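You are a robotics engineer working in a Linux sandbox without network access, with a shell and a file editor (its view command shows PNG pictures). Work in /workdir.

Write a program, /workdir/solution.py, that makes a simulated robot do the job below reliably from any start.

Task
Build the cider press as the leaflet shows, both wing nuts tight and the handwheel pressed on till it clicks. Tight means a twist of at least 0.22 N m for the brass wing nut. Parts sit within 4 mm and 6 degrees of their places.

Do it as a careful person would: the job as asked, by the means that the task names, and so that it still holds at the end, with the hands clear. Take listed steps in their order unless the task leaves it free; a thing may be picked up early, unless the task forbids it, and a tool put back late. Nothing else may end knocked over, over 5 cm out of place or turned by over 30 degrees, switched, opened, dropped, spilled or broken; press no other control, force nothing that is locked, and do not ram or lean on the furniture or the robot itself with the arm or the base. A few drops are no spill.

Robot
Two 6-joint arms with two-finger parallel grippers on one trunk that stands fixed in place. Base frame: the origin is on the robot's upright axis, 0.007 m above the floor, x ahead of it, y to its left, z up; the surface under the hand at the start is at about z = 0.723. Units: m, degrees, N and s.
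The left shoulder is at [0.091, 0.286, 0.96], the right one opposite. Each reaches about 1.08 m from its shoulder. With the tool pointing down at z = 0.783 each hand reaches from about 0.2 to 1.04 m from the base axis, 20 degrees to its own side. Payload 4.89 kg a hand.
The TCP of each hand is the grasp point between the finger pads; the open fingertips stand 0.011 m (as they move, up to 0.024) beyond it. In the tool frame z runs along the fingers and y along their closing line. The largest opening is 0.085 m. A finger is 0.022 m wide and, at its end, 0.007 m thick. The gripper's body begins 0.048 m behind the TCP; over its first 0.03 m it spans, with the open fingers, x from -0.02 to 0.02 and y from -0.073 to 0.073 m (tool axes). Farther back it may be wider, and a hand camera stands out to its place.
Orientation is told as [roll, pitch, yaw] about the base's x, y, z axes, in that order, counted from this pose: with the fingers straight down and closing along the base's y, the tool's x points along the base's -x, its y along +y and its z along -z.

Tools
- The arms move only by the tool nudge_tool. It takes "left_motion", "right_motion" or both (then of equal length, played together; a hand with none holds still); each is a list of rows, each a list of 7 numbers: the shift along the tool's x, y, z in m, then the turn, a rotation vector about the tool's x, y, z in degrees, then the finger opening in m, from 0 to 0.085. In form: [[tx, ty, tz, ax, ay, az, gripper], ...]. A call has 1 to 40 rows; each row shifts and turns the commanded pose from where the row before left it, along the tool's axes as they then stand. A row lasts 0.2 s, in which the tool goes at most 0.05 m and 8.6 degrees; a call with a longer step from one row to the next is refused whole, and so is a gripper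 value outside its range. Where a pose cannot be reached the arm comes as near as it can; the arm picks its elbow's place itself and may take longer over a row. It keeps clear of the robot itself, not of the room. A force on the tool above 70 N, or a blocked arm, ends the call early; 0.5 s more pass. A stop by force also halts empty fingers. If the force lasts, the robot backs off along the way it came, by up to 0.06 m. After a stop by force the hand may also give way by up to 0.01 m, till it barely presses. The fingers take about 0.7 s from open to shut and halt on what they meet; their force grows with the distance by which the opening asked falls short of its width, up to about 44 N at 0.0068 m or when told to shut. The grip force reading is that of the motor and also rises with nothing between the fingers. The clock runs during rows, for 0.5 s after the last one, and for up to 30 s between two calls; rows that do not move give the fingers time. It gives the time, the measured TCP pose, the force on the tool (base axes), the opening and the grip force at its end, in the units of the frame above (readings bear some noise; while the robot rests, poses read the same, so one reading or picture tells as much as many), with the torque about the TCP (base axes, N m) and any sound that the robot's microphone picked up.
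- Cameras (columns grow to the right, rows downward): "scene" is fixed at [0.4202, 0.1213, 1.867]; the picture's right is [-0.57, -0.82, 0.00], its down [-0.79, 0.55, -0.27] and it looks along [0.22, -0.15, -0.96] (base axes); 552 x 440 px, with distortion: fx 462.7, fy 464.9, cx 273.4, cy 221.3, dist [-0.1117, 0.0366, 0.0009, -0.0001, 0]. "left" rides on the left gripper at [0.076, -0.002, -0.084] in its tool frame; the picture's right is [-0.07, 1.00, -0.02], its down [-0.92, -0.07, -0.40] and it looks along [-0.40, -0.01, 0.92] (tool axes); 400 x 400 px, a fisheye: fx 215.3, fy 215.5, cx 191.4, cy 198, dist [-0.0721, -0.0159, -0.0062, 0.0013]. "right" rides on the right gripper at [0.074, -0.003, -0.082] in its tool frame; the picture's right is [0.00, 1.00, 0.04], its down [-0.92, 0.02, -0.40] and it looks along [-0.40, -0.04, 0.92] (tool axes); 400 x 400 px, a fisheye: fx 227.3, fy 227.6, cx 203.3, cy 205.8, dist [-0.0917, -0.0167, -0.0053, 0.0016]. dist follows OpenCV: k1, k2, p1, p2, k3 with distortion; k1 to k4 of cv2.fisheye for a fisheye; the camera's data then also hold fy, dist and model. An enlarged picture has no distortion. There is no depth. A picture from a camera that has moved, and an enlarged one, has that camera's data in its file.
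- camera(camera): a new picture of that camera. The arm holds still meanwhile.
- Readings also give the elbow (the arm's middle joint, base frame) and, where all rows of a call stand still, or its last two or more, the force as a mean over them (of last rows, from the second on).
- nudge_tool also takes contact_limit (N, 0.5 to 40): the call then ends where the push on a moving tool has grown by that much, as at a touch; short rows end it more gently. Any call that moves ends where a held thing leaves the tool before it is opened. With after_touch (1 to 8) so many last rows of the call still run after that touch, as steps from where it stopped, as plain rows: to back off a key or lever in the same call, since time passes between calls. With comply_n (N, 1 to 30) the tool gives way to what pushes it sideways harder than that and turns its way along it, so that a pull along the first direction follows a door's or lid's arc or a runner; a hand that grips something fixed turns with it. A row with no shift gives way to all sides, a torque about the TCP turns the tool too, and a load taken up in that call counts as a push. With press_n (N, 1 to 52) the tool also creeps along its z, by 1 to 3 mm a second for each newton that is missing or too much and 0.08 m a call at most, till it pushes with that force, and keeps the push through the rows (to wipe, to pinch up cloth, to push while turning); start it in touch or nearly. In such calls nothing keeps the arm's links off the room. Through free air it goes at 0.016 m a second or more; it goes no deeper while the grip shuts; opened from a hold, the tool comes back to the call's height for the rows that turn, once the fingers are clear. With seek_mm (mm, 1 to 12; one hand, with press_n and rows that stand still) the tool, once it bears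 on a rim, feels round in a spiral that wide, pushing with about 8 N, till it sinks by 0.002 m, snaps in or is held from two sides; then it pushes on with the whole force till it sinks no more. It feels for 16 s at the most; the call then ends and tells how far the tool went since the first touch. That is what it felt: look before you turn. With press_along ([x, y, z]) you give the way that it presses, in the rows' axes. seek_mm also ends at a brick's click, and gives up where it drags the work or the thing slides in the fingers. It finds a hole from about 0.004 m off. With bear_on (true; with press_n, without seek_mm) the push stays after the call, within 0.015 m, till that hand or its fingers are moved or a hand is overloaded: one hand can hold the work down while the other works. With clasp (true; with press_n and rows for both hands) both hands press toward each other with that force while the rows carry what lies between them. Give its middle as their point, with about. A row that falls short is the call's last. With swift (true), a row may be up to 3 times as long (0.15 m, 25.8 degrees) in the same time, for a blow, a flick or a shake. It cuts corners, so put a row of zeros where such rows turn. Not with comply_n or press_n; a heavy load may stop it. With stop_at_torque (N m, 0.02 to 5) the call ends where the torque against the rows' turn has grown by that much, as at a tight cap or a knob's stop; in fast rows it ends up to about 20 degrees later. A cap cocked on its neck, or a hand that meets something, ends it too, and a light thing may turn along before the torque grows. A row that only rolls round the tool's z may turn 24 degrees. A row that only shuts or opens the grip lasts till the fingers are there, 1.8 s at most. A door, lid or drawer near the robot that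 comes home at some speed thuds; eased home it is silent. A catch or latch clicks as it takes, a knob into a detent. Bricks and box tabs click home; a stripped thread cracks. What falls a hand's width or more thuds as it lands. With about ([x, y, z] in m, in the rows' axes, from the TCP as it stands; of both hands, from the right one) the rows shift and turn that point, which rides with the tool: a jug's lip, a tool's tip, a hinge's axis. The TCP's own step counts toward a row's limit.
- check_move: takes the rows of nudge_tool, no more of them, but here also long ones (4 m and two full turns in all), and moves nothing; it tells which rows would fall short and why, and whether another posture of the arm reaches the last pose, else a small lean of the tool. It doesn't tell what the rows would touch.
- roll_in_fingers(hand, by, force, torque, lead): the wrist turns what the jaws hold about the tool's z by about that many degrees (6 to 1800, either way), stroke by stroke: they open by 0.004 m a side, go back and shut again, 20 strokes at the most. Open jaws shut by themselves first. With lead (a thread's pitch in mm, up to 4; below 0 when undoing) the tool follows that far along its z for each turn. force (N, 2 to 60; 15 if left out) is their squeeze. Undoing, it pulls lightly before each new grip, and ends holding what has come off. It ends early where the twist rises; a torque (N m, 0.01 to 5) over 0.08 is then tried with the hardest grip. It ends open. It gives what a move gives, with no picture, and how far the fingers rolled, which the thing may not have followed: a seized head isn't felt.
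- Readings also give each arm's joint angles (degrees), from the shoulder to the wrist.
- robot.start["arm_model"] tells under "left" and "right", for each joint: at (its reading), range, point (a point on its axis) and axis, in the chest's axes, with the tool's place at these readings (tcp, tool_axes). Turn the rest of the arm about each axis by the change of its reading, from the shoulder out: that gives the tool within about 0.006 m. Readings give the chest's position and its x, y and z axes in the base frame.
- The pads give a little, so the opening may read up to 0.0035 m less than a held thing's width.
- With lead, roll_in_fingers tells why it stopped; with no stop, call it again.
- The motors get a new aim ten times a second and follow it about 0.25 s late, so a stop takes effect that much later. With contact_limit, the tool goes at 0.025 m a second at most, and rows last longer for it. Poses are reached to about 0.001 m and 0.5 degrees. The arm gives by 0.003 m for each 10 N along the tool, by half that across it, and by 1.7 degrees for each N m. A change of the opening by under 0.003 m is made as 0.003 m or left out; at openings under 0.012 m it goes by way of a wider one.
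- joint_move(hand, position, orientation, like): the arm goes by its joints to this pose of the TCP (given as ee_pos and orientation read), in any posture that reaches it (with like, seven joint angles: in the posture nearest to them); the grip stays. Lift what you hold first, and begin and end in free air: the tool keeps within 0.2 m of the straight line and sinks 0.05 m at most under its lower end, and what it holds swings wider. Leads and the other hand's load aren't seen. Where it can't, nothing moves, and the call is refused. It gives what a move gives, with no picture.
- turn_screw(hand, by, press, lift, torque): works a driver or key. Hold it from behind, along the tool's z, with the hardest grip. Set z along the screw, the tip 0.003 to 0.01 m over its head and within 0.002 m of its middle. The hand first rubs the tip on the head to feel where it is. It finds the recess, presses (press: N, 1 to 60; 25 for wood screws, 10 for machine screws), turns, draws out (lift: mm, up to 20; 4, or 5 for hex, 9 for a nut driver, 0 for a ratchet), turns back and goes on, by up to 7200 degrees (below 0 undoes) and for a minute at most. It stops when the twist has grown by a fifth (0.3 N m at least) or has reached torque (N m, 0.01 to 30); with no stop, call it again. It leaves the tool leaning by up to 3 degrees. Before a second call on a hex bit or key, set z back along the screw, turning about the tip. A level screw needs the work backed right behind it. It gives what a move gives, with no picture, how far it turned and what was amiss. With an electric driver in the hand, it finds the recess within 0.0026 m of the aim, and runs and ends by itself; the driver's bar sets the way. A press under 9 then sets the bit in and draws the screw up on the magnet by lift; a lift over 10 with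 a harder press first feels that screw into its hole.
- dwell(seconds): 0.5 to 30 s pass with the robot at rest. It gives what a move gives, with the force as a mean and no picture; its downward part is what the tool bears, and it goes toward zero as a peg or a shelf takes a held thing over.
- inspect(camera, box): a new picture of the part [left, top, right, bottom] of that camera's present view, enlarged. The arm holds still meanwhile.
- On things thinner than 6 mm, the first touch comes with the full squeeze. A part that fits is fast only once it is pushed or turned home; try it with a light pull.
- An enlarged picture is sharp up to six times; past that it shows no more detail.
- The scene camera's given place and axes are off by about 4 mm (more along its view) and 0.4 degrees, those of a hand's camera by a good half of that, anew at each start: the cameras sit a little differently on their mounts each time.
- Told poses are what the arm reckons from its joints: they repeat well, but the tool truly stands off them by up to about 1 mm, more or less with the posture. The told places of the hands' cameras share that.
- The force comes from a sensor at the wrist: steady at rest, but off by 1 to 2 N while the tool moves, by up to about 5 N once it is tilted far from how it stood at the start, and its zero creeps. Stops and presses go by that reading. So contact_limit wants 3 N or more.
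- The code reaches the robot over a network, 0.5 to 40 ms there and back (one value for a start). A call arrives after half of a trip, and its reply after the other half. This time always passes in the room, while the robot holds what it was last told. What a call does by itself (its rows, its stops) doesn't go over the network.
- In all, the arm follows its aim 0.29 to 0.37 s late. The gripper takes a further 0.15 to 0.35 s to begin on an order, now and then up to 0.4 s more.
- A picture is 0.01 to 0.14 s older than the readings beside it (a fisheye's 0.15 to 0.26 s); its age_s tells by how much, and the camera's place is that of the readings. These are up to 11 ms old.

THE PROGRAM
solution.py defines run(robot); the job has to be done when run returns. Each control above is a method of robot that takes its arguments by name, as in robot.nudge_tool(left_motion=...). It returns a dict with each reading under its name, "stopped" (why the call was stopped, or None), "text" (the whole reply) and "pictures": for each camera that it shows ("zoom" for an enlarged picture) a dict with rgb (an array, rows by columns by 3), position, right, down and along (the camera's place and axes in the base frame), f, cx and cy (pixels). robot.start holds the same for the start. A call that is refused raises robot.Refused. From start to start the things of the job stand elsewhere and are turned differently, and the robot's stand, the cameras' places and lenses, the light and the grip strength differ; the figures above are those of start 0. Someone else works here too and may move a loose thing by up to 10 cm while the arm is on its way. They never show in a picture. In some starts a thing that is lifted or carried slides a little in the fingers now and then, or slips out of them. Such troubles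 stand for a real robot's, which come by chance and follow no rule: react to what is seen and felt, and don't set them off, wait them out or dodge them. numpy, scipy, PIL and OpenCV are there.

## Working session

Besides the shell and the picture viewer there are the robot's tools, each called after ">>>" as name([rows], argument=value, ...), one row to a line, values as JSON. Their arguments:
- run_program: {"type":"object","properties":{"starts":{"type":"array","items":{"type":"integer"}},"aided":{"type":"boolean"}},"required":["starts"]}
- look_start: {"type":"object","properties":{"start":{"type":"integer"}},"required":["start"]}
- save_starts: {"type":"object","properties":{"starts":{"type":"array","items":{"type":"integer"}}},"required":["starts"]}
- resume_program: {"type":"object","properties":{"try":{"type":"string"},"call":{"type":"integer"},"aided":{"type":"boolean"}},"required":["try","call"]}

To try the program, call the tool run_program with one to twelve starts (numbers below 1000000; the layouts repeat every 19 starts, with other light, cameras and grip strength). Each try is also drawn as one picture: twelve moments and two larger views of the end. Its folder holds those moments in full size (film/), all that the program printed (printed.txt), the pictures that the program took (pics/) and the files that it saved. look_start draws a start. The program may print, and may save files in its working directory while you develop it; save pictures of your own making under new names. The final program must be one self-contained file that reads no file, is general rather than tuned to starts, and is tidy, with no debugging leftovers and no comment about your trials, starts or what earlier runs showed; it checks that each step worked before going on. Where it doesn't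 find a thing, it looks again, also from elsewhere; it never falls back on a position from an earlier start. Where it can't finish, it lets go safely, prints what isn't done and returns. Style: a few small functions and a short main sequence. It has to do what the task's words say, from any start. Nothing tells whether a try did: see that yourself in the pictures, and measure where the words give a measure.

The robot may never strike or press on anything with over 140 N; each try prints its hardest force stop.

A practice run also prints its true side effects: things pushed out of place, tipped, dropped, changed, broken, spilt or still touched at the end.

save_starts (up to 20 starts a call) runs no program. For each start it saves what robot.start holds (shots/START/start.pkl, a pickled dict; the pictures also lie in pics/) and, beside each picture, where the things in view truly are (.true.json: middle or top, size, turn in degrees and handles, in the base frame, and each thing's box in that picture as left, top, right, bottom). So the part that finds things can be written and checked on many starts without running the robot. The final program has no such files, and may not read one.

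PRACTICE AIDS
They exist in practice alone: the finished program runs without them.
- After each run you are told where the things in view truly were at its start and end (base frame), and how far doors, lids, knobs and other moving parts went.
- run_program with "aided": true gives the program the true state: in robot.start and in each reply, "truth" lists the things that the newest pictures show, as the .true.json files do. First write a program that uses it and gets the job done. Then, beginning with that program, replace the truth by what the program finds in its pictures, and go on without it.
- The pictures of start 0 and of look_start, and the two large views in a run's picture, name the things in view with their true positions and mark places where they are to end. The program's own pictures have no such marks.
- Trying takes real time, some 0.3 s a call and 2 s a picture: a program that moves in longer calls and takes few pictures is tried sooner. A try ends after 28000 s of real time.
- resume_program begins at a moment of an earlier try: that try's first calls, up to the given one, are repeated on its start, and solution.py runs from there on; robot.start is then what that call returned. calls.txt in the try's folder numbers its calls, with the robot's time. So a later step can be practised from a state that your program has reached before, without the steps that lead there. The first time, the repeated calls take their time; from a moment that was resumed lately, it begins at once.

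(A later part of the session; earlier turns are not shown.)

```bash
cd /workdir && cat src/10_geometry.py src/20_vision.py src/25_shapes.py
```

```text
"""Builds the cider press of the leaflet. Lengths are in mm, angles in degrees, poses are 4 x 4 matrices."""
from collections import namedtuple
from contextlib import contextmanager
from copy import copy
from functools import cache
from itertools import product

import cv2
import numpy as np
from numpy.linalg import inv, norm
from scipy.spatial import cKDTree
from scipy.spatial.transform import Rotation


class Trouble(Exception):
    """A step didn't go as it should."""


@contextmanager
def reported():
    """Prints a trouble and goes on after the block."""
    try:
        yield
    except Trouble as trouble:
        print("Trouble:", trouble)


def one_way_or_another(action, *ways):
    """Tries the action in these ways till one meets no trouble."""
    for way in ways[:-1]:
        with reported():
            return action(way)
    return action(ways[-1])


# ---------------------------------------------------------------- geometry

X, Y, Z = np.eye(3)


def unit(v):
    return v / (norm(v, axis=-1, keepdims=True) + 1e-12)


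def shift(v):
    pose = np.eye(4)
    pose[:3, 3] = v
    return pose


def turn(rotation_vector):
    pose = np.eye(4)
    pose[:3, :3] = cv2.Rodrigues(np.radians(np.asarray(rotation_vector, float)))[0]
    return pose


def twist(v):
    """The pose of a shift (first three numbers) and a rotation vector (last three)."""
    return shift(v[:3]) @ turn(v[3:6])


def untwist(pose):
    return np.r_[pose[:3, 3], Rotation.from_matrix(pose[:3, :3]).as_rotvec(degrees=True)]


def frame(origin, z, x):
    """The pose with this z axis whose x axis is as near to x as can be."""
    pose = shift(origin)
    y = unit(np.cross(z, x))
    pose[:3, :3] = np.c_[np.cross(y, unit(z)), y, unit(z)]
    return pose


def apply(pose, points):
    return np.asarray(points, float) @ pose[:3, :3].T + pose[:3, 3]


def polar(degrees):
    a = np.radians(degrees)
    return np.stack([np.cos(a), np.sin(a), 0 * a], -1)


def heading(v):
    return np.degrees(np.arctan2(v[..., 1], v[..., 0]))


def dot(a, b):
    return (a * b).sum(-1)


def angle(a, b):
    return np.degrees(np.arccos(np.clip(dot(unit(a), unit(b)), -1, 1)))


def spaced(a, b, gap):
    return np.linspace(a, b, int(np.ceil(norm(np.subtract(b, a)) / gap)) + 1)


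# ---------------------------------------------------------------- pictures
# An outline is an array with one row for each point on an edge: the point, the edge's direction, and
# 1 where the left side of the edge is known to be the brighter one (else 0).

def line(a, b, count, bright_left=0):
    a, b = np.asarray(a, float), np.asarray(b, float)
    along = (np.arange(count)[:, None] + 1) / (count + 1)
    return np.c_[a + along * (b - a), np.tile(unit(b - a), (count, 1)), np.full(count, bright_left)]


def circle(radius, z, count, bright_inside=0, start=0, span=360):
    a = start + (np.arange(count) + 0.5) * span / count
    way = -1 if bright_inside < 0 else 1
    return np.c_[radius * polar(a) + z * Z, way * polar(a + 90), np.full(count, abs(bright_inside))]


def moved(pose, outline):
    return np.c_[apply(pose, outline[:, :3]), outline[:, 3:6] @ pose[:3, :3].T, outline[:, 6]]


def scaled(scale, outline):
    return outline * [scale, scale, scale, 1, 1, 1, 1]


class View:
    """A picture with its camera; fix corrects the told pose of the camera."""

    def __init__(self, picture, fix=np.eye(4)):
        self.lens = picture
        self.pose = frame(1000 * np.array(picture["position"]), picture["along"], picture["right"]) @ fix
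        self.eye = self.pose[:3, 3]
        self.rgb = cv2.GaussianBlur(np.asarray(picture["rgb"], np.float32), (0, 0), 0.8)
        self.clear = np.pad(np.ones_like(self.rgb[2:, 2:, 0]), 1)

    def project(self, points):
        return project(self.lens, self.pose, points)

    def sample(self, image, pixels):
        return cv2.remap(image, pixels.astype(np.float32), None, cv2.INTER_LINEAR, borderMode=cv2.BORDER_REPLICATE)

    def colours(self, grid):
        return self.sample(self.rgb, self.project(grid))

    def without(self, things):
        """The view with these things blanked out."""
        view = copy(self)
        view.clear, cloud = self.clear.copy(), np.vstack([thing.cloud for thing in things])
        radius = int(3.5 * self.lens["f"] / norm(cloud - self.eye, axis=1).min())
        for pixel in self.project(cloud).clip(-999, 999).astype(int).tolist():
            cv2.circle(view.clear, pixel, radius, 0, -1)
        return view

    def share(self, points):
        """The share of these points that is in sight."""
        return self.sample(self.clear, self.project(points)[None]).mean()

    def match(self, outline, reach):
        """For each point, the best edge within reach (mm): its pixel, normal and contrast, and if it is in sight."""
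        pixels = self.project(outline[:, :3])
        along = unit(self.project(outline[:, :3] + 0.1 * outline[:, 3:6]) - pixels)
        left = along[:, ::-1] * [1, -1]
        reach = np.maximum(reach * self.lens["f"] / norm(outline[:, :3] - self.eye, axis=1), 1.5)[:, None]
        steps = np.arange(-np.ceil(reach.max()) - 1, np.ceil(reach.max()) + 1.1, 0.5)
        across = pixels[:, None] + steps[:, None] * left[:, None]
        profile = sum(self.sample(self.rgb, across + k * along[:, None]) for k in (-3, -1, 1, 3)) / 4
        slope, steps = profile[:, 2:] - profile[:, :-2], steps[2:-2]
        slope = norm(slope, axis=2) * np.where((outline[:, 6:] > 0) & (slope.sum(2) < 0), 0, 1)
        before, peak, after = slope[:, :-2], slope[:, 1:-1], slope[:, 2:]
        contrast = (peak - slope.min(1, keepdims=True)) * (peak >= before) * (peak >= after) * (abs(steps) <= reach)
        contrast = contrast / (norm(profile[:, 2:-2], axis=2) + 30)
        best = np.arange(len(pixels)), np.argmax(np.sqrt(contrast) * np.exp(-0.5 * (steps / reach) ** 2), 1)
        fine = 0.25 * (before - after)[best] / np.minimum((before - 2 * peak + after)[best], -1e-6)
        offset = steps[best[1]] + np.clip(fine, -0.25, 0.25)
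        in_sight = self.sample(self.clear, across).min(1) > 0.99
        return pixels + offset[:, None] * left, left, contrast[best] * in_sight, in_sight


def project(lens, pose, points):
    x, y, z = np.moveaxis((points - pose[:3, 3]) @ pose[:3, :3], -1, 0)
    if lens.get("model") == "fisheye":
        off_axis = np.arctan2(np.hypot(x, y), z)
        gain = off_axis * np.polyval([*lens["dist"][::-1], 1], off_axis ** 2) / (np.hypot(x, y) + 1e-9)
        x, y = x * gain, y * gain
    else:
        x, y = x / np.maximum(z, 1), y / np.maximum(z, 1)
        if lens.get("model") == "radial":
            k1, k2, p1, p2, k3 = lens["dist"]
            r2 = np.minimum(x * x + y * y, 1.5)
            gain = np.polyval([k3, k2, k1, 1], r2) + 2 * (p1 * y + p2 * x)
            x, y = x * gain + p2 * r2, y * gain + p1 * r2
    return np.stack([lens["f"] * x + lens["cx"], lens.get("fy", lens["f"]) * y + lens["cy"]], -1)


def fit(views, outline_of, spread, reaches, start=None, wander=0):
    """Finds the numbers x (near zero, within about spread) that lay outline_of(x, view) on the pictures' edges.

    Each view may be off to the side by about wander. Returns x and each view's support for the outline."""
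    spread = np.asarray(spread, float)
    free, drifts = np.flatnonzero(spread), np.zeros((len(views), 2))
    x = np.zeros(len(spread)) if start is None else np.array(start, float)
    laid = lambda x, view: moved(shift(wander * view.pose[:3, :2] @ drifts[views.index(view)]), outline_of(x, view))
    for reach in reaches:
        slopes, misses, trust = [], [], []
        for view, own in zip(views, np.eye(len(views))):
            outline = laid(x, view)
            found, normal, contrast, _ = view.match(outline, reach)
            in_mm = normal * norm(outline[:, :3] - view.eye, axis=1)[:, None] / view.lens["f"]
            here = view.project(outline[:, :3])
            nearby = view.project(np.array([laid(x + 0.001 * step, view)[:, :3] for step in np.diag(spread)[free]]))
            slopes.append(np.c_[dot(nearby - here, in_mm).T / 0.001, np.kron(own, wander * normal)])
            misses.append(dot(found - here, in_mm))
            trust.append(np.clip(contrast / 0.03, 0, 1) ** 2)
        slopes, misses, trust = np.vstack(slopes), np.concatenate(misses), np.concatenate(trust)
        so_far = np.r_[x[free] / spread[free], drifts.ravel()]
        step = 0 * so_far
        for tolerance in reach * np.array([1, 0.5, 0.3, 0.2, 0.2]):
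            weighted = slopes.T * trust / (1 + ((misses - slopes @ step) / tolerance) ** 2) ** 2 / (0.3 + tolerance) ** 2
            step = np.linalg.solve(weighted @ slopes + np.eye(len(step)), weighted @ misses - so_far)
        x[free] += step[:len(free)] * spread[free]
        drifts += step[len(free):].reshape(-1, 2)
    return x, [support(view, laid(x, view)) for view in views]


def align(view, outline, spread, reaches):
    """The shift that lays the outline on this view's edges, and the view's support for it."""
    x, shares = fit([view], lambda x, _: moved(shift(x), outline), [spread] * 3, reaches)
    return x, shares[0]


def support(view, outline, tolerance=0.5):
    """The share of the outline in sight that lies on an edge, with edges of all directions counting alike."""
    found, normal, contrast, in_sight = view.match(outline, 2 * tolerance)
    pixel = norm(outline[:, :3] - view.eye, axis=1) / view.lens["f"]
    near = norm(found - view.project(outline[:, :3]), axis=1) * pixel < np.maximum(tolerance, 0.8 * pixel)
    hit, seen = (normal.T * weight @ normal for weight in (near * np.clip(contrast / 0.008 - 0.8, 0, 1), in_sight))
    return np.sqrt(abs(np.linalg.det(hit) / np.linalg.det(seen + np.eye(2))))


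def ground(centre, half, step):
    """A level grid of points; rows run along x and columns along y."""
    u, v = np.meshgrid(*[np.arange(-h, h + 0.1, step) for h in np.broadcast_to(half, 2)], indexing="ij")
    return centre + np.stack([u, v, 0 * u], -1)


def edge_field(views, grid, crisp=False):
    """The pictures' edges on a level grid, as cosine and sine of twice their direction; crisp leaves shadows out."""
    total, count, faint = 0, 0, 0.025 if crisp else 0.008
    for view in views:
        pixels = view.project(grid)
        rgb = cv2.GaussianBlur(view.sample(view.rgb, pixels), (0, 0), 0.8)
        detail = rgb - crisp * cv2.GaussianBlur(rgb, (0, 0), 2)
        du, dv = np.gradient(detail, axis=(0, 1)) / (norm(rgb, axis=2, keepdims=True) + 30)
        field = np.stack([dot(dv, dv) - dot(du, du), -2 * dot(du, dv)])
        in_sight = cv2.erode(view.sample(view.clear, pixels), np.ones((7, 7))) > 0.99
        total, count = total + field / (norm(field, axis=0) + faint ** 2) * in_sight, count + in_sight
    return (total / np.maximum(count, 2)).astype(np.float32)


def scan(field, grid, outline, yaws, count=1, apart=10):
    """The best poses on the grid for this outline, taken as flat: (score, pose)."""
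    step, scores = norm(grid[1, 0] - grid[0, 0]), []
    for yaw in yaws:
        turned = moved(turn(yaw * Z), outline)
        cells = np.rint(turned[:, :2] / step).astype(int)
        half = abs(cells).max()
        stencil = np.zeros((2, 2 * half + 1, 2 * half + 1), np.float32)
        for layer, value in zip(stencil, (turned[:, 3] ** 2 - turned[:, 4] ** 2, 2 * turned[:, 3] * turned[:, 4])):
            np.add.at(layer, tuple((cells + half).T), value / (turned[:, 3:5] ** 2).sum())
        scores.append(sum(cv2.filter2D(f, -1, s, borderType=cv2.BORDER_CONSTANT) for f, s in zip(field, stencil)))
    scores = np.array(scores)
    return [(score, shift(grid[i, j]) @ turn(yaws[scores[:, i, j].argmax()] * Z))
            for score, (i, j) in peaks(scores.max(0), count, apart / step)]


def peaks(scores, count, apart):
    scores = scores.copy()
    for _ in range(count):
        cell = np.unravel_index(scores.argmax(), scores.shape)
        yield scores[cell], cell
        cv2.circle(scores, (int(cell[1]), int(cell[0])), int(apart), -9, -1)


def green(rgb):
    return (rgb[..., 1] - np.maximum(rgb[..., 0], rgb[..., 2]) > 0.12 * (rgb[..., 1] + 10)).astype(np.float32)


# ---------------------------------------------------------------- shapes

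class Tube:
    """An upright cylinder, hollow if inner is more than 0."""

    def __init__(self, inner, outer, low, high, y=0):
        self.inner, self.outer, self.low, self.high, self.axis = inner, outer, low, high, y * Y
        self.edges = np.vstack([circle(r, z, int(12 + 0.7 * r)) for r in (inner, outer) if r for z in (low, high)])
        rings = product(spaced(inner, outer, 10), spaced(low, high, 8))
        self.cloud = self.axis + np.vstack([circle(r, z, int(r) + 2)[:, :3] for r, z in rings])

    def gap(self, points):
        radius, z = np.hypot(points[..., 0], points[..., 1] - self.axis[1]), points[..., 2]
        return np.max([(self.inner or -self.outer) - radius, radius - self.outer, self.low - z, z - self.high], 0)

    def outline(self, eye):
        eye, edges = eye - self.axis, [self.edges]
        if self.high - self.low >= 8 and norm(eye[:2]) > self.outer + 0.2 * abs(eye[2] - self.high):
            half = np.degrees(np.arccos(self.outer / norm(eye[:2])))
            flanks = self.outer * polar(heading(eye) + np.array([half, -half]))
            edges += [line(p + self.low * Z, p + self.high * Z, 6) for p in flanks]
        return moved(shift(self.axis), np.vstack(edges))


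class Slab:
    """A convex polygon in x and z (corners anticlockwise) that reaches from one y to another."""

    def __init__(self, corners, ys):
        corners = np.insert(np.array(corners, float), 1, 0, axis=1)
        following = np.roll(corners, -1, axis=0)
        outward = unit(np.cross(Y, following - corners))
        self.normals, self.levels = np.vstack([outward, Y, -Y]), np.r_[(corners * outward).sum(1), max(ys), -min(ys)]
        ends = [(a + y * Y, b + y * Y) for a, b in zip(corners, following) for y in ys]
        ends += [(a + ys[0] * Y, a + ys[1] * Y) for a in corners]
        self.edges = np.vstack([line(a, b, int(1.7 * norm(b - a) ** 0.5)) for a, b in ends])
        self.cloud = np.vstack([spaced(a, b, 4) for a, b in ends])

    def gap(self, points):
        return (self.normals @ points.T - self.levels[:, None]).max(0)

    def outline(self, eye):
        return self.edges


def box(xs, ys, zs):
    return Slab([(xs[0], zs[0]), (xs[1], zs[0]), (xs[1], zs[1]), (xs[0], zs[1])], ys)


class Bar:
    """An upright box with rounded edges."""

    def __init__(self, size, radius):
        self.centre, self.core, self.radius = size[2] / 2 * Z, np.divide(size, 2) - radius, radius
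        self.edges = box(*np.outer(self.core, (-1, 1))).edges
        self.cloud = box(*np.outer(self.core + 0.85 * radius, (-1, 1))).cloud + self.centre

    def gap(self, points):
        out = abs(points - self.centre) - self.core
        return norm(np.maximum(out, 0), axis=-1) + np.minimum(out.max(-1), 0) - 0.99 * self.radius

    def outline(self, eye):
        points, along = self.edges[:, :3], self.edges[:, 3:6]
        outward = unit(np.sign(points) * (abs(along) < 0.5))
        aside = unit(np.cross(along, eye - self.centre - points))
        aside *= np.sign(dot(aside, outward))[:, None]
        grazed = (aside * outward >= 0).all(1, keepdims=True)
        return np.c_[self.centre + points + self.radius * np.where(grazed, aside, outward), self.edges[:, 3:]]


class Shape:
    """Solids with their edges, further marks on them, and bulk (solids whose edges aren't known well)."""
    name = None

    def __init__(self, scale, solids, marks=(), bulk=()):
        self.scale, self.solids, self.marks, self.body = scale, solids, list(marks), solids + list(bulk)
        self.points = scale * np.vstack([solid.cloud for solid in self.body])
        self.centre, self.half = (self.points.min(0) + self.points.max(0)) / 2, np.ptp(self.points, axis=0) / 2
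        self.pose, self.support = np.eye(4), 0

    def at(self, pose):
        placed = copy(self)
        placed.pose, placed.support = pose, 0
        return placed

    @property
    def cloud(self):
        return apply(self.pose, self.points)

    @property
    def middle(self):
        return apply(self.pose, self.centre)

    def gap(self, points, far=30):
        """About how far each point is outside the shape (below 0: inside), up to far."""
        gaps, local = np.full(points.shape[:-1], float(far)), apply(inv(self.pose), points)
        near = (abs(local - self.centre) < self.half + far).all(-1)
        if near.any():
            local = local[near] / self.scale
            gaps[near] = np.minimum(self.scale * np.min([solid.gap(local) for solid in self.body], 0), far)
        return gaps

    def outline(self, view, others=()):
        """The edges that neither the shape itself nor the others hide from this view."""
        eye = apply(inv(self.pose), view.eye) / self.scale
        edges = moved(self.pose, scaled(self.scale, np.vstack([s.outline(eye) for s in self.solids] + self.marks)))
        rays = edges[:, None, :3] + np.r_[0.5:8:1, 9:200:2.5][:, None] * unit(view.eye - edges[:, None, :3])
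        seen = self.gap(rays, 0).min(1) >= 0
        for other in others:
            seen[seen] = other.gap(rays[seen, 3:], 1).min(1) > 0.5
        return edges[seen]

    def refined(self, views, spread, reaches, others=(), pivot=None):
        """The shape, fitted to the views by shifts and turns in the pivot's axes."""
        pivot = shift(self.middle) if pivot is None else pivot
        found, x = self, np.zeros(6)
        for stage in (reaches, (1.5, 1)):
            outlines = {view: moved(inv(pivot @ twist(x)), found.outline(view, others)) for view in views}
            views = [view for view in views if len(outlines[view])]
            if not views:
                return self.at(self.pose)
            x, shares = fit(views, lambda x, view: moved(pivot @ twist(x), outlines[view]), spread, stage, x, 0.3)
            found = self.at(pivot @ twist(x) @ inv(pivot) @ self.pose)
        found.support = np.average(shares, weights=[len(outlines[v]) * v.share(found.cloud) + 1 for v in views])
        return found


@cache
def hand(opening):
    """The gripper with its camera and the wrist, in the tool's frame."""
    tip, pad = tip_depth(opening), opening / 2
    finger = [(11, (pad, pad + 7), (tip - 38, tip)), (11, (pad + 5, pad + 13.5), (tip - 45, tip - 6)),
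              (15, (pad + 5, pad + 33), (tip - 62, tip - 42))]
    return Shape(1, [box((-x, x), side * np.array(ys), zs) for x, ys, zs in finger for side in (1, -1)] + [
        box((-20, 20), (-70, 70), (-90, -47)), box((-57, -30), (-17, 17), (-127, -77)), Tube(0, 43, -140, -88)])


CAMERA = Shape(1, [box((36, 99), (-18, 18), (-128, -78))])
```

```bash
cd /workdir && cat src/30_arm.py src/40_press.py
```

```text
# ---------------------------------------------------------------- arms

DOWN = turn(180 * Y)
OPEN = 85
STRETCH = 811


def tip_depth(opening):
    """How far the fingertips stand beyond the TCP."""
    return np.sqrt(57.15 ** 2 - (opening / 2 - 5.7) ** 2) - 33


class Arm:
    def __init__(self, robot, name):
        self.robot, self.name = robot, name
        self.side = 1 if name == "left" else -1
        self.shoulder = np.array([60, 420 * self.side, 960])
        self.read(robot.start)
        self.aim, self.opening, self.held = self.at, min(self.width, OPEN), None
        self.home = shift([350, 320 * self.side, 1130]) @ DOWN
        self.lens = robot.start["pictures"][name]
        self.mount, self.fix = inv(self.at) @ View(self.lens).pose, np.eye(4)

    def read(self, reply):
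        self.reply = reply
        self.at = shift(1000 * np.array(reply[self.name + "_ee_pos"]))
        self.at[:3, :3] = Rotation.from_euler("xyz", reply[self.name + "_orientation"], degrees=True).as_matrix()
        self.at = self.at @ DOWN
        self.force = np.array(reply[self.name + "_wrist_force"])
        self.torque = np.array(reply[self.name + "_wrist_torque"])
        self.width = 1000 * reply[self.name + "_width"]

    @property
    def hand(self):
        return hand(round(self.width)).at(self.at)

    def load(self, pose):
        """The held part, were the hand at this pose."""
        if not self.held:
            raise Trouble(f"a part has slipped out of the {self.name} hand")
        return self.held.at(pose @ self.held.pose)

    def wrist(self, point, z):
        """The last wrist joint, the direction in which the wrist reaches it, and the normal of the arm's plane."""
        joint = point - 242 * z
        out = joint - self.shoulder
        askew = np.degrees(np.arcsin(np.minimum(134 / norm(out[..., :2], axis=-1), 1)))
        plane = polar(heading(out) + self.side * askew + 90)
        return joint, unit(np.cross(z, plane)), plane

    def stretch(self, pose):
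        """The distance from the shoulder to the end of the forearm."""
        joint, outward, plane = self.wrist(pose[..., :3, 3], pose[..., :3, 2])
        return norm(np.cross(joint - 100 * outward - self.shoulder, plane), axis=-1)

    def bones(self, pose):
        """Points along the middle of the wrist and of the forearm's end."""
        joint, outward, plane = self.wrist(pose[:3, 3], pose[:3, 2])
        bend = joint - 100 * outward
        forearm = bend - plane * dot(bend - self.shoulder, plane)
        chain = [apply(pose, -150 * Z), joint, bend, forearm, forearm + 0.25 * (self.shoulder + 200 * Z - forearm)]
        return np.vstack([spaced(a, b, 30) for a, b in zip(chain, chain[1:])])

    def posed(self, point, z, spin):
        return frame(point, z, -self.wrist(point, z)[1]) @ turn(spin * Z)

    def spin(self, pose):
        """The angle of the last joint."""
        outward = self.wrist(pose[..., :3, 3], pose[..., :3, 2])[1]
        return np.degrees(np.arctan2(dot(outward, pose[..., :3, 1]), -dot(outward, pose[..., :3, 0])))

    def ascent(self, pose, rise):
        """Poses from this one upward, drawn toward the shoulder where they would be out of reach."""
        inward = np.arange(0, 300, 3)[:, None] * unit((self.shoulder - pose[:3, 3]) * [1, 1, 0])
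        shifts = spaced(0 * Z, rise * Z, 25)[:, None] + inward
        poses = np.tile(pose, shifts.shape[:2] + (1, 1))
        poses[..., :3, 3] += shifts
        return [row[within.argmax()] for row, within in zip(poses, self.stretch(poses) < STRETCH)]

    def path(self, start, goal, pace):
        """Poses, a row apart, on a straight way that keeps the last joint within its range."""
        ends = np.array([np.r_[pose[:3, 3], pose[:3, 2], self.spin(pose)] for pose in (start, goal)])
        for count in range(int(norm(ends[1, :3] - ends[0, :3]) / pace) + 1, 1000):
            steps = np.linspace(*ends, count + 1)
            poses = [self.posed(s[:3], unit(s[3:6]), s[6]) for s in steps]
            if all(np.trace(a[:3, :3].T @ b[:3, :3]) > 1 + 2 * polar(8.3)[0] for a, b in zip(poses, poses[1:])):
                return poses[1:]

    def play(self, poses, **options):
        """Plays one row for each pose; returns why it was stopped, or None."""
        for first in range(0, len(poses), 40):
            batch = poses[first:first + 40]
            steps = [untwist(inv(a) @ b) for a, b in zip([self.aim] + batch, batch)]
            rows = [np.r_[step[:3] / 1000, step[3:], self.opening / 1000].tolist() for step in steps]
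            try:
                self.read(self.robot.nudge_tool(**{self.name + "_motion": rows}, **options))
            except self.robot.Refused as refusal:
                raise Trouble(f"a move of the {self.name} hand was refused: {refusal}")
            self.aim = self.commanded(batch[-1])
            if "left the tool" in (self.reply["stopped"] or "") or self.width < 1:
                self.held = None
            if self.reply["stopped"]:
                return self.reply["stopped"]

    def commanded(self, asked):
        """The pose from which the robot will count the next row."""
        if "row's line" in (self.reply["stopped"] or ""):
            way = unit(asked[:3, 3] - self.aim[:3, 3])
            return shift(way * (way @ (self.at - asked)[:3, 3])) @ asked
        miss = untwist(inv(asked) @ self.at)
        if self.reply["stopped"] or norm(miss[:3]) > 1.2 or norm(miss[3:]) > 0.5:
            return self.at
        return asked @ twist(0.3 * miss)

    def move(self, *goals, pace=45, rest=1, **options):
        poses = [self.aim]
        for goal in goals:
            poses += self.path(poses[-1], goal, pace)
        return self.play(poses[1:] + poses[-1:] * rest, **options)

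    def go(self, *goals, **options):
        """Moves, and makes sure that the hand has arrived."""
        for way in (goals, goals[-1:]):
            if stopped := self.move(*way, **options):
                raise Trouble(f"the {self.name} hand was {stopped}")
            if norm(untwist(inv(goals[-1]) @ self.at)) < 3:
                return
        raise Trouble(f"the {self.name} hand didn't arrive")

    def roll(self, by, step, **options):
        return self.play([self.aim @ turn(a * Z) for a in spaced(0, by, step)[1:]], **options)

    def grip(self, opening):
        self.opening = float(np.clip(opening, 0, OPEN))
        self.play([self.aim] * 2)

    def look(self, points, margin=5):
        """An enlarged view of these points from where the hand is."""
        return zoom(self.robot, self.name, self.lens, self.at @ self.mount @ self.fix, self.fix, points, margin)

    def viewpoint(self, target, distance, slant=0, aside=0, spin=0):
        """A pose from which the camera sees the target clear of the fingers; slanted more where reach is short."""
        for slant in range(slant, 70, 2):
            pose = turn(heading(target - self.shoulder) * Z) @ turn([aside, -slant, 0]) @ turn(spin * Z)
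            eye = target + distance * pose[:3, 2]
            pose = shift(eye) @ pose @ turn(10 * Y) @ DOWN @ shift(-self.mount[:3, 3])
            if self.stretch(pose) < STRETCH - 10:
                break
        return pose


def zoom(robot, camera, lens, pose, fix, points, margin):
    pixels = project(lens, pose, points)
    pad = margin * lens["f"] / norm(points - pose[:3, 3], axis=1).max()
    size = np.array(np.shape(lens["rgb"])[1::-1])
    low = np.clip(pixels.min(0) - pad, 0.12 * size, 0.88 * size - 30)
    high = np.clip(pixels.max(0) + pad, low + 30, 0.88 * size)
    return View(robot.inspect(camera=camera, box=np.r_[low, high].tolist())["pictures"]["zoom"], fix)


# ---------------------------------------------------------------- the press's base
# Sizes are those of a press with 100 mm staves; the press at hand is larger or smaller by its scale.
# The base's frame lies on the board under the ring's middle, with y toward the left post.

TRAY_FLOOR, RIM_TOP, RING_TOP, POST_OUT, POST_SHOULDER, POST_TIP = 18, 28.6, 37, 109.5, 157, 183


def ring_outline():
    """The top edges of the twelve pockets and of the tray round them."""
    inner, near, far, outer, half = 46.3, 50.1, 60.4, 63.8, 10.8
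    edges = [((outer, -17), (outer, 17), 4), ((inner, 12), (inner, -12), 4), ((near, -half), (near, half), 4),
             ((far, half), (far, -half), 4), ((near, half), (far, half), 2), ((far, -half), (near, -half), 2)]
    pocket = np.vstack([line([*a, 0], [*b, 0], count, 1) for a, b, count in edges])
    rim = [circle(78.7, RIM_TOP - RING_TOP, 48, -1), circle(83.5, RIM_TOP - RING_TOP, 48)]
    return np.vstack([moved(turn(a * Z), pocket) for a in range(15, 360, 30)] + rim)


def pad_outline():
    """The edges of the open fingers' pads, in the tool's frame."""
    one = np.vstack([line([11, 43.87, 7], [11, 43.87, -24], 10, 1), line([11, 48.94, -24], [11, 48.94, 2], 10, 1),
                     line([-8, 42.5, 11], [8, 42.5, 11], 10, 1), line([-11, 42.5, -22], [-11, 42.5, 7], 10, 1)])
    return np.vstack([one, one * [1, -1, 1, -1, 1, -1, 1]])


RING, PADS = ring_outline(), pad_outline()


def green_disc(view, grid):
    """Where the round green tray is on the grid."""
    step = norm(grid[1, 0] - grid[0, 0])
    radius = norm(ground(np.zeros(3), 96, step), axis=2)
    inside, around = radius < 80, (radius > 85) & (radius < 96)
    stencil = inside / inside.sum() - 0.4 * around / around.sum()
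    score, cell = next(peaks(cv2.filter2D(green(view.colours(grid)), -1, stencil), 1, 1))
    if score < 0.5:
        raise Trouble("the press's base is not in sight")
    return grid[cell]


def survey_ring(arm, near, distance):
    """Corrects the hand camera's mount; returns the pose of the ring's top and the press's scale."""
    views = []
    for slant, aside, spin in ((35, 0, 0), (10, 25, 80), (10, -25, -80), (0, 0, 0)):
        arm.move(arm.viewpoint(near, distance + slant + abs(aside), slant, aside, spin), rest=2)
        if not views:
            arm.fix = arm.fix @ mount_by_pads(arm.look(apply(arm.at, PADS[:, :3])), arm.at)
        views.insert(0, arm.look(near + 85 * polar(np.arange(0, 360, 30))))
    fix, ring, scale = calibrate(views, arm.look(apply(arm.at, PADS[:, :3])), arm.at, *rough_ring(views, near))
    arm.fix = arm.fix @ fix
    return ring, scale


def mount_by_pads(view, tool):
    outline_of = lambda x, v: moved(shift(-view.pose[:3, :3] @ x) @ tool, PADS)
    fits = [fit([view], outline_of, [3, 3, 3], (3, 2, 1.5, 1), start) for start in product((-4, 0, 4), repeat=3)]
    return shift(max(fits, key=lambda found: found[1])[0])


def rough_ring(views, near):
    """The ring as the first view shows it, at the depth and scale on which the other views agree."""
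    grid = ground(green_disc(views[0], ground(near, 120, 1.5)), 100, 1)
    _, ring = scan(edge_field(views[:1], grid), grid, RING, range(-15, 15, 2))[0]
    x, _ = fit(views[:1], lambda x, v: moved(ring @ twist(x), RING), [30, 30, 30, 0, 0, 30], (4, 3, 2, 1))
    ring = ring @ twist(x)
    ray = ring[:3, 3] - views[0].eye

    def agreement(scale):
        outline = moved(shift(ray * (scale - 1)) @ ring, scaled(scale, RING))
        return sum(align(view, outline, 1, (2.5, 1))[1] for view in views[1:])

    scale = max(np.arange(0.9, 1.1, 0.008), key=agreement)
    return shift(ray * (scale - 1)) @ ring, scale


def calibrate(views, pads, tool, ring, scale):
    """Fits the error of the camera's mount, the ring's pose and the scale to the views of the ring and of the pads."""
    def outline_of(x, view):
        undo = view.pose @ inv(twist(x[:6])) @ inv(view.pose)
        if view is pads:
            return moved(undo @ tool @ twist(x[13:19]), PADS)
        wander = x[19:].reshape(-1, 3)[views.index(view)]
        return moved(undo @ shift(wander) @ ring @ twist(x[6:12]), scaled(scale + x[12], RING))

    spread = np.r_[[1] * 3, [0.25] * 3, 10, 10, 10, 0, 0, 5, 0.03, [0.1] * 3, [0.05] * 3, [0.25] * 12]
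    x, shares = fit(views + [pads], outline_of, spread, (3, 2, 1.5, 1, 0.7))
    if min(shares) < 0.55:
        raise Trouble("the press's base can't be made out")
    return twist(x[:6]), ring @ twist(x[6:12]), scale + x[12]


def make_base(scale):
    posts = [Tube(0, radius, low, high, y) for y in (-POST_OUT, POST_OUT)
             for radius, low, high in ((7, 15, POST_SHOULDER), (4, POST_SHOULDER, POST_TIP))]
    feet = [box((-22.4, 22.4), ys, (0.5, 15)) for ys in ((78, 128), (-128, -78))]
    tray = [Tube(0, 83.4, 6.5, TRAY_FLOOR), Tube(78.8, 83.4, TRAY_FLOOR, RIM_TOP - 0.1),
            Tube(47, 65, TRAY_FLOOR, RING_TOP - 0.1), box((-112, -80), (-13, 13), (8, 25))]
    return Shape(scale, posts + feet, [moved(shift(RING_TOP * Z), RING)], tray)


def make_table(scale):
    """The board with its rails and the table under it, in the base's frame."""
    rails = [box((x - 2.7, x + 2.7), ys, (0, 10)) for x in (-74, -57, -16.5, 0.5) for ys in ((178, 330), (-330, -178))]
    return Shape(scale, rails + [box((-112, 200), (-419, 419), (-50, 0)), box((-165, 600), (-800, 800), (-60, -12))])


def make_surroundings():
    """The side walls, and the room behind the board that the leaflet and the can take up."""
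    walls = [box((-600, 600), ys, (-60, 900)) for ys in ((765, 1200), (-1200, -765))]
    return Shape(1, walls + [Slab([(265, 60), (600, 60), (600, 300), (310, 300)], (-800, 300)),
                             box((240, 600), (-800, -420), (-60, 330))])
```

```bash
cd /workdir && cat src/50_parts.py src/55_find.py
```

```text
# ---------------------------------------------------------------- the loose parts

Grip = namedtuple("Grip", "pose width opening cost firm")
Rest = namedtuple("Rest", "pose level")
UPRIGHT, ON_SIDE, ON_EDGE, UPSIDE_DOWN = np.eye(4), turn(90 * X), turn(90 * Y), turn(180 * X)
ROUND, HALVES = [turn(a * Z) for a in range(0, 360, 15)], [UPRIGHT, turn(180 * Z)]
ANY_LEAN = range(-180, 180, 10)
PAD_CORNERS = [(depth, aside) for depth in (2.5, 4, 6) for aside in (0, -4.5, 4.5, -7, 7, -8.5, 8.5)]


class Part(Shape):
    """A kind of part: the turns that leave it alike, how deep it goes into its seat, how it lies and is gripped."""

    def __init__(self, name, turns, entry, *shape):
        super().__init__(*shape)
        self.name, self.turns, self.entry = name, np.array(turns), entry * self.scale
        self.rests, self.grips, self.landings = [], [], [UPRIGHT]

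    def lies(self, orientation, level):
        """It may lie like this, with its plainest edges at this level."""
        self.rests.append(Rest(self.floored(orientation), level * self.scale))
        return self

    def rights_itself(self, tilt):
        """Let go at this tilt, it falls upright."""
        self.landings.append(self.floored(turn(tilt * X)))
        return self

    def fitted(self, views, others):
        """The part as the views show it near this pose; the edges of a large one are sought farther off."""
        return self.refined(views, [3, 3, 5, 10, 10, 10], spaced(max(np.median(self.half) / 7, 5), 1.5, 1), others)

    def floored(self, orientation):
        low = apply(orientation, self.points)[:, 2].min()
        return shift(-apply(orientation, self.centre) * [1, 1, 0] - low * Z) @ orientation

    def gripped(self, point, closing, width, places, leans, cost=0, firm=True):
        """It may be gripped at this point, at these places on the pads (from the tip, from the middle line)."""
        width, across = round(width * self.scale), np.cross(closing, Z - 1e-3 * X)
        contact = frame(self.scale * np.array(point), np.cross(across, closing), across)
        for (depth, aside), lean in product(places, leans):
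            pose = contact @ turn(lean * Y) @ shift([aside, 0, tip_depth(width) - depth]) @ DOWN
            doubt = cost + 12 / depth + 12 / (11 - abs(aside))
            if hand(width + 3).at(pose).gap(self.points).min() > 0:
                self.grips += [Grip(pose @ flip, width, min(width + spare, OPEN), doubt + 25 / spare, firm)
                               for flip, spare in product(HALVES, (12, 7))]
        return self


def make_hoop(scale):
    part = Part("black foot hoop", ROUND, 19, scale, [Tube(68, 70.4, 0, 32.4)]).lies(UPRIGHT, 32)
    part.gripped((0, 69.2, 29), Y, 3, [(7.5, 0), (5.5, 0), (3.5, 0)], range(-20, 21, 10))
    return part.gripped((0, 69.2, 22), Y, 3, [(10, 0)], range(-50, 51, 10), firm=False)


def make_plate(scale):
    grooves = [circle(r, 6, int(r)) for r in (15.55, 17.55, 25, 27.05, 34.55, 36.5)]
    part = Part("drain plate", ROUND, 19, scale, [Tube(0, 44.7, 0, 6), Tube(0, 7.5, 6, 25.3)], grooves)
    part.lies(UPRIGHT, 6).gripped((0, 0, 19), Y, 15, [(10, 0), (7, 0), (4, 0)], range(-50, 51, 10))
    return part.lies(turn(155 * X), 18).rights_itself(45).gripped((39, 0, 3), Z, 6, [(5, 0), (9, 0)], ANY_LEAN, 5, False)


def make_stave(scale):
    turns = HALVES + [shift(100 * scale * Z) @ UPSIDE_DOWN @ half for half in HALVES]
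    part = Part("oak stave", turns, 19, scale, [Bar((21, 9.6, 100), 1.5)])
    part.lies(UPRIGHT, 100).lies(ON_SIDE, 9).lies(ON_EDGE, 21)
    for closing, width, cost in ((Y, 9.6, 0), (X, 21, 2)):
        part.gripped((0, 0, 88), closing, width, [(21, 0), (8, 0)], range(-40, 41, 5), cost)
        part.gripped((0, 0, 97), closing, width, [(2.5, 0)], [0], cost)
        for height in (85, 65):
            part.gripped((0, 0, height), closing, width, PAD_CORNERS, (-90, -60, -45, 45, 60, 90), cost + 100 / height)
    return part


def make_top_hoop(scale):
    part = Part("steel top hoop", ROUND, 13.4, scale, [Tube(62.8, 65.6, 0, 16.1), Tube(49.3, 65.6, 13.4, 16.1)])
    part.lies(UPRIGHT, 16).gripped((0, 57, 14.7), Y, 16.8, [(10.7, 0), (7, 0)], range(-50, 51, 10))
    return part.lies(UPSIDE_DOWN, 8).rights_itself(70).gripped((0, 64.2, 3), Y, 4, PAD_CORNERS, ANY_LEAN, 5, False)


def make_beam(scale):
    solids = [box((-123.5, 123.5), (-13.3, 13.3), (31.2, 45.7)), Tube(0, 44, 0, 8), Tube(0, 7.5, 70, 77),
              Tube(0, 4.3, 77, 88)]
    holes = [moved(shift(x * X), circle(4.5, 45.7, 14)) for x in (-POST_OUT, POST_OUT)]
    part = Part("screw beam", HALVES, 26, scale, solids, holes, [Tube(0, 13, 45.7, 55), Tube(0, 5.5, 8, 70)])
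    part.lies(UPRIGHT, 46).gripped((0, 0, 40), Y, 26.6, [(10, 0)], range(-40, 41, 10))
    for a in range(0, 180, 15):
        part.gripped((0, 0, 73.5), polar(a), 15, [(7, 0)], range(-60, 61, 5), 10)
    return part.lies(turn(116 * X), 25).rights_itself(35).gripped((0, 38, 4), Z, 8, [(10, 0)], ANY_LEAN, 10, False)


def make_nut(scale):
    wing = [(8.5, 3), (15, 5.6), (20, 15.3), (18, 21), (11.5, 20.3), (6.3, 11)]
    solids = [Tube(4, 9, 0, 11), Slab(wing, (-2, 2)), Slab([(-x, z) for x, z in wing[::-1]], (-2, 2))]
    part = Part("wing nut", HALVES, 4.5, scale, solids).lies(UPRIGHT, 15).lies(ON_SIDE, 11).lies(turn(125 * X), 10)
    part.gripped((0, 0, 16), Y, 4, [(4, 0)], [0])
    part.gripped((0, 0, 15.3), X, 40, PAD_CORNERS, range(0, 151, 10), 5, False)
    for side in (1, -1):
        part.gripped((14.6 * side, 0, 15.7), (0.882, 0, -0.471 * side), 10.1, PAD_CORNERS, range(0, 151, 10), 0, False)
    for a in range(0, 180, 20):
        part.gripped((0, 0, 2), polar(a), 18, list(product((2, 5), (0, -9, 9))), range(0, 181, 15), 10, False)
    return part.rights_itself(20).gripped((0, 6.5, 5.5), Z, 11, PAD_CORNERS, ANY_LEAN, 3, False)


def make_wheel(scale):
    solids = [Tube(22, 27.5, 14, 25), Tube(0, 22, 14, 20), Tube(0, 6.8, 20, 24), Tube(0, 11, 0, 14)]
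    part = Part("handwheel", ROUND, 11, scale, solids).lies(UPRIGHT, 24)
    part.gripped((0, 0, 19.5), Y, 55, [(10, 0), (5, 0)], range(-60, 61, 10))
    return part.lies(UPSIDE_DOWN, 11).rights_itself(70).gripped((0, 0, 17), Y, 55, PAD_CORNERS, ANY_LEAN, 5, False)


# ---------------------------------------------------------------- finding things

ABOVE = namedtuple("Camera", "eye")(2000 * Z)


class Bench:
    """What is known of the work place: the table, the press as far as it is built, and the loose parts."""

    def __init__(self, robot):
        self.arms = [Arm(robot, "left"), Arm(robot, "right")]
        self.robot, self.table, self.surroundings, self.base = robot, None, None, None
        self.built, self.loose, self.doubted, self.missed = [], [], [], []

    def things(self, but=None):
        return [thing for thing in [self.base] + self.built + self.loose if thing is not but]

    def known(self):
        return [self.base] + self.built + well_seen(self.loose)

    def grid(self, height):
        return ground(apply(self.table.pose, [35, 0, height]), [260, 560], 1.5)

    def cover(self, but=None):
        """All that may hide a thing from a camera."""
        return self.things(but) + [arm.hand for arm in self.arms]

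    def carried(self, pose):
        """The built parts, were the base at this pose."""
        return [part.at(pose @ inv(self.base.pose) @ part.pose) for part in self.built]

    def nearer(self, point):
        return min(self.arms, key=lambda arm: norm(arm.shoulder - point))

    def other(self, arm):
        return self.arms[arm is self.arms[0]]


def survey(bench):
    """Finds the press's base, and with it the board on which it stands."""
    for arm in bench.arms:
        arm.move(arm.home)
    within_reach, found = ground(np.array([800, 50, 778]), [300, 500], 3), []
    picture = lambda camera: View(bench.robot.camera(camera=camera)["pictures"][camera])
    near = one_way_or_another(lambda camera: green_disc(picture(camera), within_reach), "scene", "left", "right")
    for arm in bench.arms:
        ring, scale = one_way_or_another(lambda distance: survey_ring(arm, near, distance), 360, 310, 400)
        found.append([*untwist(ring @ shift(-RING_TOP * scale * Z)), scale])
        arm.move(arm.home)
    *place, scale = np.mean(found, 0)
    shapes = make_base(scale), make_table(scale), make_surroundings()
    bench.base, bench.table, bench.surroundings = (shape.at(twist(place)) for shape in shapes)


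def look_twice(bench, points, distance, aside):
    """Two views of these points from above, one from either side; the hand leans away where room is short."""
    middle, room = points.mean(0), Room(bench)
    arm, views = call(bench, middle), []
    for lean in range(0, 21, 5):
        poses = [arm.viewpoint(middle, distance + 5 * lean, 8 + lean, way * aside + arm.side * lean,
                               -heading(middle - arm.shoulder)) for way in (1, -1)]
        if all(room.lets_pass(arm, pose, 15) for pose in poses):
            break
    for pose in poses:
        watch(bench, arm, pose)
        views.append(arm.look(points, 16))
    return views


def sweep(bench, kinds):
    """Looks over the whole table for parts of these kinds (a kind is listed once for each part)."""
    views = []
    for y, x in product((440, 230, 0, -230, -440), (-60, 140)):
        views += look_twice(bench, ground(apply(bench.table.pose, [x, y, 50]), [90, 105], 5).reshape(-1, 3), 380, 13)
    relocate(bench, seeing(views, bench.base, 0.1))
    bench.table = bench.table.refined(views, [3, 3, 0, 0, 0, 0.5], (5, 3, 2), bench.things(), bench.table.pose)
    found = [settled(bench, part, views) for part in bench.loose]
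    for floors, blank in (((0, -11), True), ((0, -11), True), ((0, 20), False)):
        missing = sort_out(bench, kinds, found)
        unexplained = [view.without(bench.known()) for view in views] if blank and missing else views
        for kind, floor in product(missing, floors):
            places = sightings(bench, kind, unexplained, floor, kinds.count(kind) + 4)
            found += [settled(bench, part, views) for part in places]
    for kind in sort_out(bench, kinds, found):
        hints = oddities(bench, views) + [apply(bench.base.pose, 55 * Z)]
        found += [tumbled(bench, kind.at(shift(point - kind.centre)), views) for point in hints]
    sort_out(bench, kinds, found)


def seeing(views, thing, share=0.4):
    return [view for view in views if view.share(thing.cloud) > share]


def named(parts, name):
    return [part for part in parts if part.name == name]


def well_seen(parts):
    return [part for part in parts if part.support > 0.52]


def plainest(things):
    return max(things, key=lambda thing: thing.support)


def relocate(bench, views):
    """Finds the press again, wherever it may have been pushed."""
    fitted = lambda pose: bench.base.at(pose).refined(views, [3, 3, 0, 0, 0, 2], (4, 3, 2), bench.carried(pose))
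    base = fitted(bench.base.pose)
    if base.support < 0.5:
        grid, outline = ground(apply(base.pose, 20 * Z), 260, 1.5), base.at(shift(-20 * Z)).outline(ABOVE)
        places = scan(edge_field(views, grid, True), grid, outline[abs(outline[:, 2]) < 10], range(-40, 41, 2), 8, 4)
        base = plainest([base] + [fitted(pose @ shift(-20 * Z)) for _, pose in places])
    if base.support > 0.35:
        bench.base, bench.built = base, bench.carried(base.pose)


def settled(bench, part, views):
    """The part as the views show it; it counts for less if it has the base's colour or a closer look found nothing."""
    views = seeing(views, part)
    part = part.fitted(views, [bench.base] + bench.built)
    for view in views * (part.name in ("oak stave", "wing nut")):
        part.support -= green(view.colours((part.cloud[None] + part.middle) / 2)).mean() / 2 / len(views)
    part.support -= 0.15 * sum(norm(part.middle - other.middle) < 10 for other in named(bench.doubted, part.name))
    return part


def sightings(bench, kind, views, floor, count):
    """Where the views show something like the part lying at this height over the board."""
    for rest in kind.rests:
        level, grid = shift(-rest.level * Z) @ rest.pose, bench.grid(floor + rest.level)
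        outline = kind.at(level).outline(ABOVE)
        outline = outline[abs(outline[:, 2]) < 8]
        alike = sum(angle(rest.pose[2, :3], rest.pose[2, :3] @ t[:3, :3]) < 1 for t in kind.turns)
        yaws = [0] if alike == len(ROUND) else np.arange(0, 360 / alike, 220 / norm(outline[:, :2], axis=1).max())
        for score, pose in scan(edge_field(views, grid), grid, outline, yaws, count):
            if score > 0.2:
                yield kind.at(pose @ level)


def sort_out(bench, kinds, found):
    """Takes the best sightings that don't stand in each other as the loose parts; returns the kinds that fall short."""
    bench.loose, lying = [], lambda part: part.pose[2, 2] < 0.9
    for part in sorted(found, key=lambda part: 0.15 * lying(part) - part.support):
        if part.support > 0.38 and len(named(bench.loose, part.name)) < len(named(kinds, part.name)):
            solid = bench.things() + [bench.table] * int(lying(part))
            if resting(bench, part) and not any(clash(part, thing) for thing in solid):
                bench.loose.append(part)
    return [kind for kind in dict.fromkeys(kinds) if len(named(well_seen(bench.loose), kind.name)) < kinds.count(kind)]


def off_table(bench, point):
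    return bench.table.gap(np.r_[point[:2], bench.table.pose[2, 3] - 35][None])[0] > -8


def resting(bench, part):
    """Whether the part rests on the table or on the press."""
    gaps = [thing.gap(part.cloud).min() for thing in [bench.table, bench.base] + bench.built]
    return gaps[0] > -6 and min(gaps) < 8 and not off_table(bench, part.middle)


def clash(part, thing):
    """Whether the two stand in each other, or are the same thing seen at two heights."""
    return (np.mean(thing.gap(part.cloud + 3 * Z) < 0.5) > 0.2 or np.sum(part.gap(thing.cloud - 3 * Z) < -1.5) > 10
            or norm((part.middle - thing.middle) * [1, 1, 0.3]) < 1.8 * part.half.min()
            or thing.name == part.name and np.median(cKDTree(thing.cloud[:, :2]).query(part.cloud[:, :2])[0]) < 5)


def oddities(bench, views):
    """Points on the table round which edges of several directions show that belong to no known thing."""
    grid, blur = bench.grid(6), lambda image: cv2.GaussianBlur(image, (0, 0), 7)
    field = edge_field([view.without(bench.known() + [bench.table]) for view in views], grid, crisp=True)
    field *= (bench.table.gap(grid - 30 * Z) < 0) & (bench.surroundings.gap(grid + [50, 0, 60]) > 0)
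    corners = blur(norm(field, axis=0)) - 0.9 * np.hypot(*map(blur, field))
    return [grid[cell] for _, cell in peaks(corners, 4, 20)]


def tumbled(bench, hint, views):
    """The best sighting of the part lying any way up near the hint."""
    size, views, found = norm(hint.half), seeing(views, hint), [hint]
    grid = ground(np.zeros(3), 1.8 * size, size / 30)
    rolls = [0] if len(hint.turns) == len(ROUND) else range(0, 180, 20)
    lies = [turn(tip * X) @ turn(roll * Z) @ shift(-hint.centre) for tip in range(10, 180, 20) for roll in rolls]
    outlines = [hint.at(lie).outline(ABOVE) for lie in lies]
    for view in sorted(views, key=lambda view: -view.share(hint.middle + grid.reshape(-1, 3)))[:2]:
        plane = frame(hint.middle, view.eye - hint.middle, X)
        field = edge_field([view], apply(plane, grid))
        guesses = [(*scan(field, grid, outline, range(0, 360, 10))[0], lie) for outline, lie in zip(outlines, lies)]
        for _, pose, lie in sorted(guesses, key=lambda guess: -guess[0])[:6]:
            found.append(in_depth(bench, hint.at(plane @ pose @ lie), view, views))
    return plainest(found)


def in_depth(bench, part, view, views):
    """Moves a part that one view shows along its line of sight till the other views show it too."""
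    part = part.refined([view], [3, 3, 3, 8, 8, 8], (3, 2), [bench.base] + bench.built)
    outlines = [(v, part.outline(v)) for v in views]
    lifts = [shift(way * unit(view.eye - part.middle)) for way in range(-20, 41, 2)]
    lift = max(lifts, key=lambda lift: sum(support(v, moved(lift, outline), 1) for v, outline in outlines))
    return settled(bench, part.at(lift @ part.pose), views)


def examine(bench, part):
    """Takes a closer look at a loose part."""
    views, cover = look_twice(bench, part.cloud, 260, 22), bench.cover(part) + [bench.table]
    nearby = [0 * Z, 10 * Z, -10 * Z, *(7 * polar(np.arange(0, 360, 60)))]
    seen = plainest(part.at(shift(way) @ part.pose).fitted(views, cover) for way in nearby)
    if seen.support < 0.42:
        bench.doubted.append(part)
        raise Trouble(f"the {part.name} isn't where it was")
    bench.loose[bench.loose.index(part)] = seen
    return seen
```

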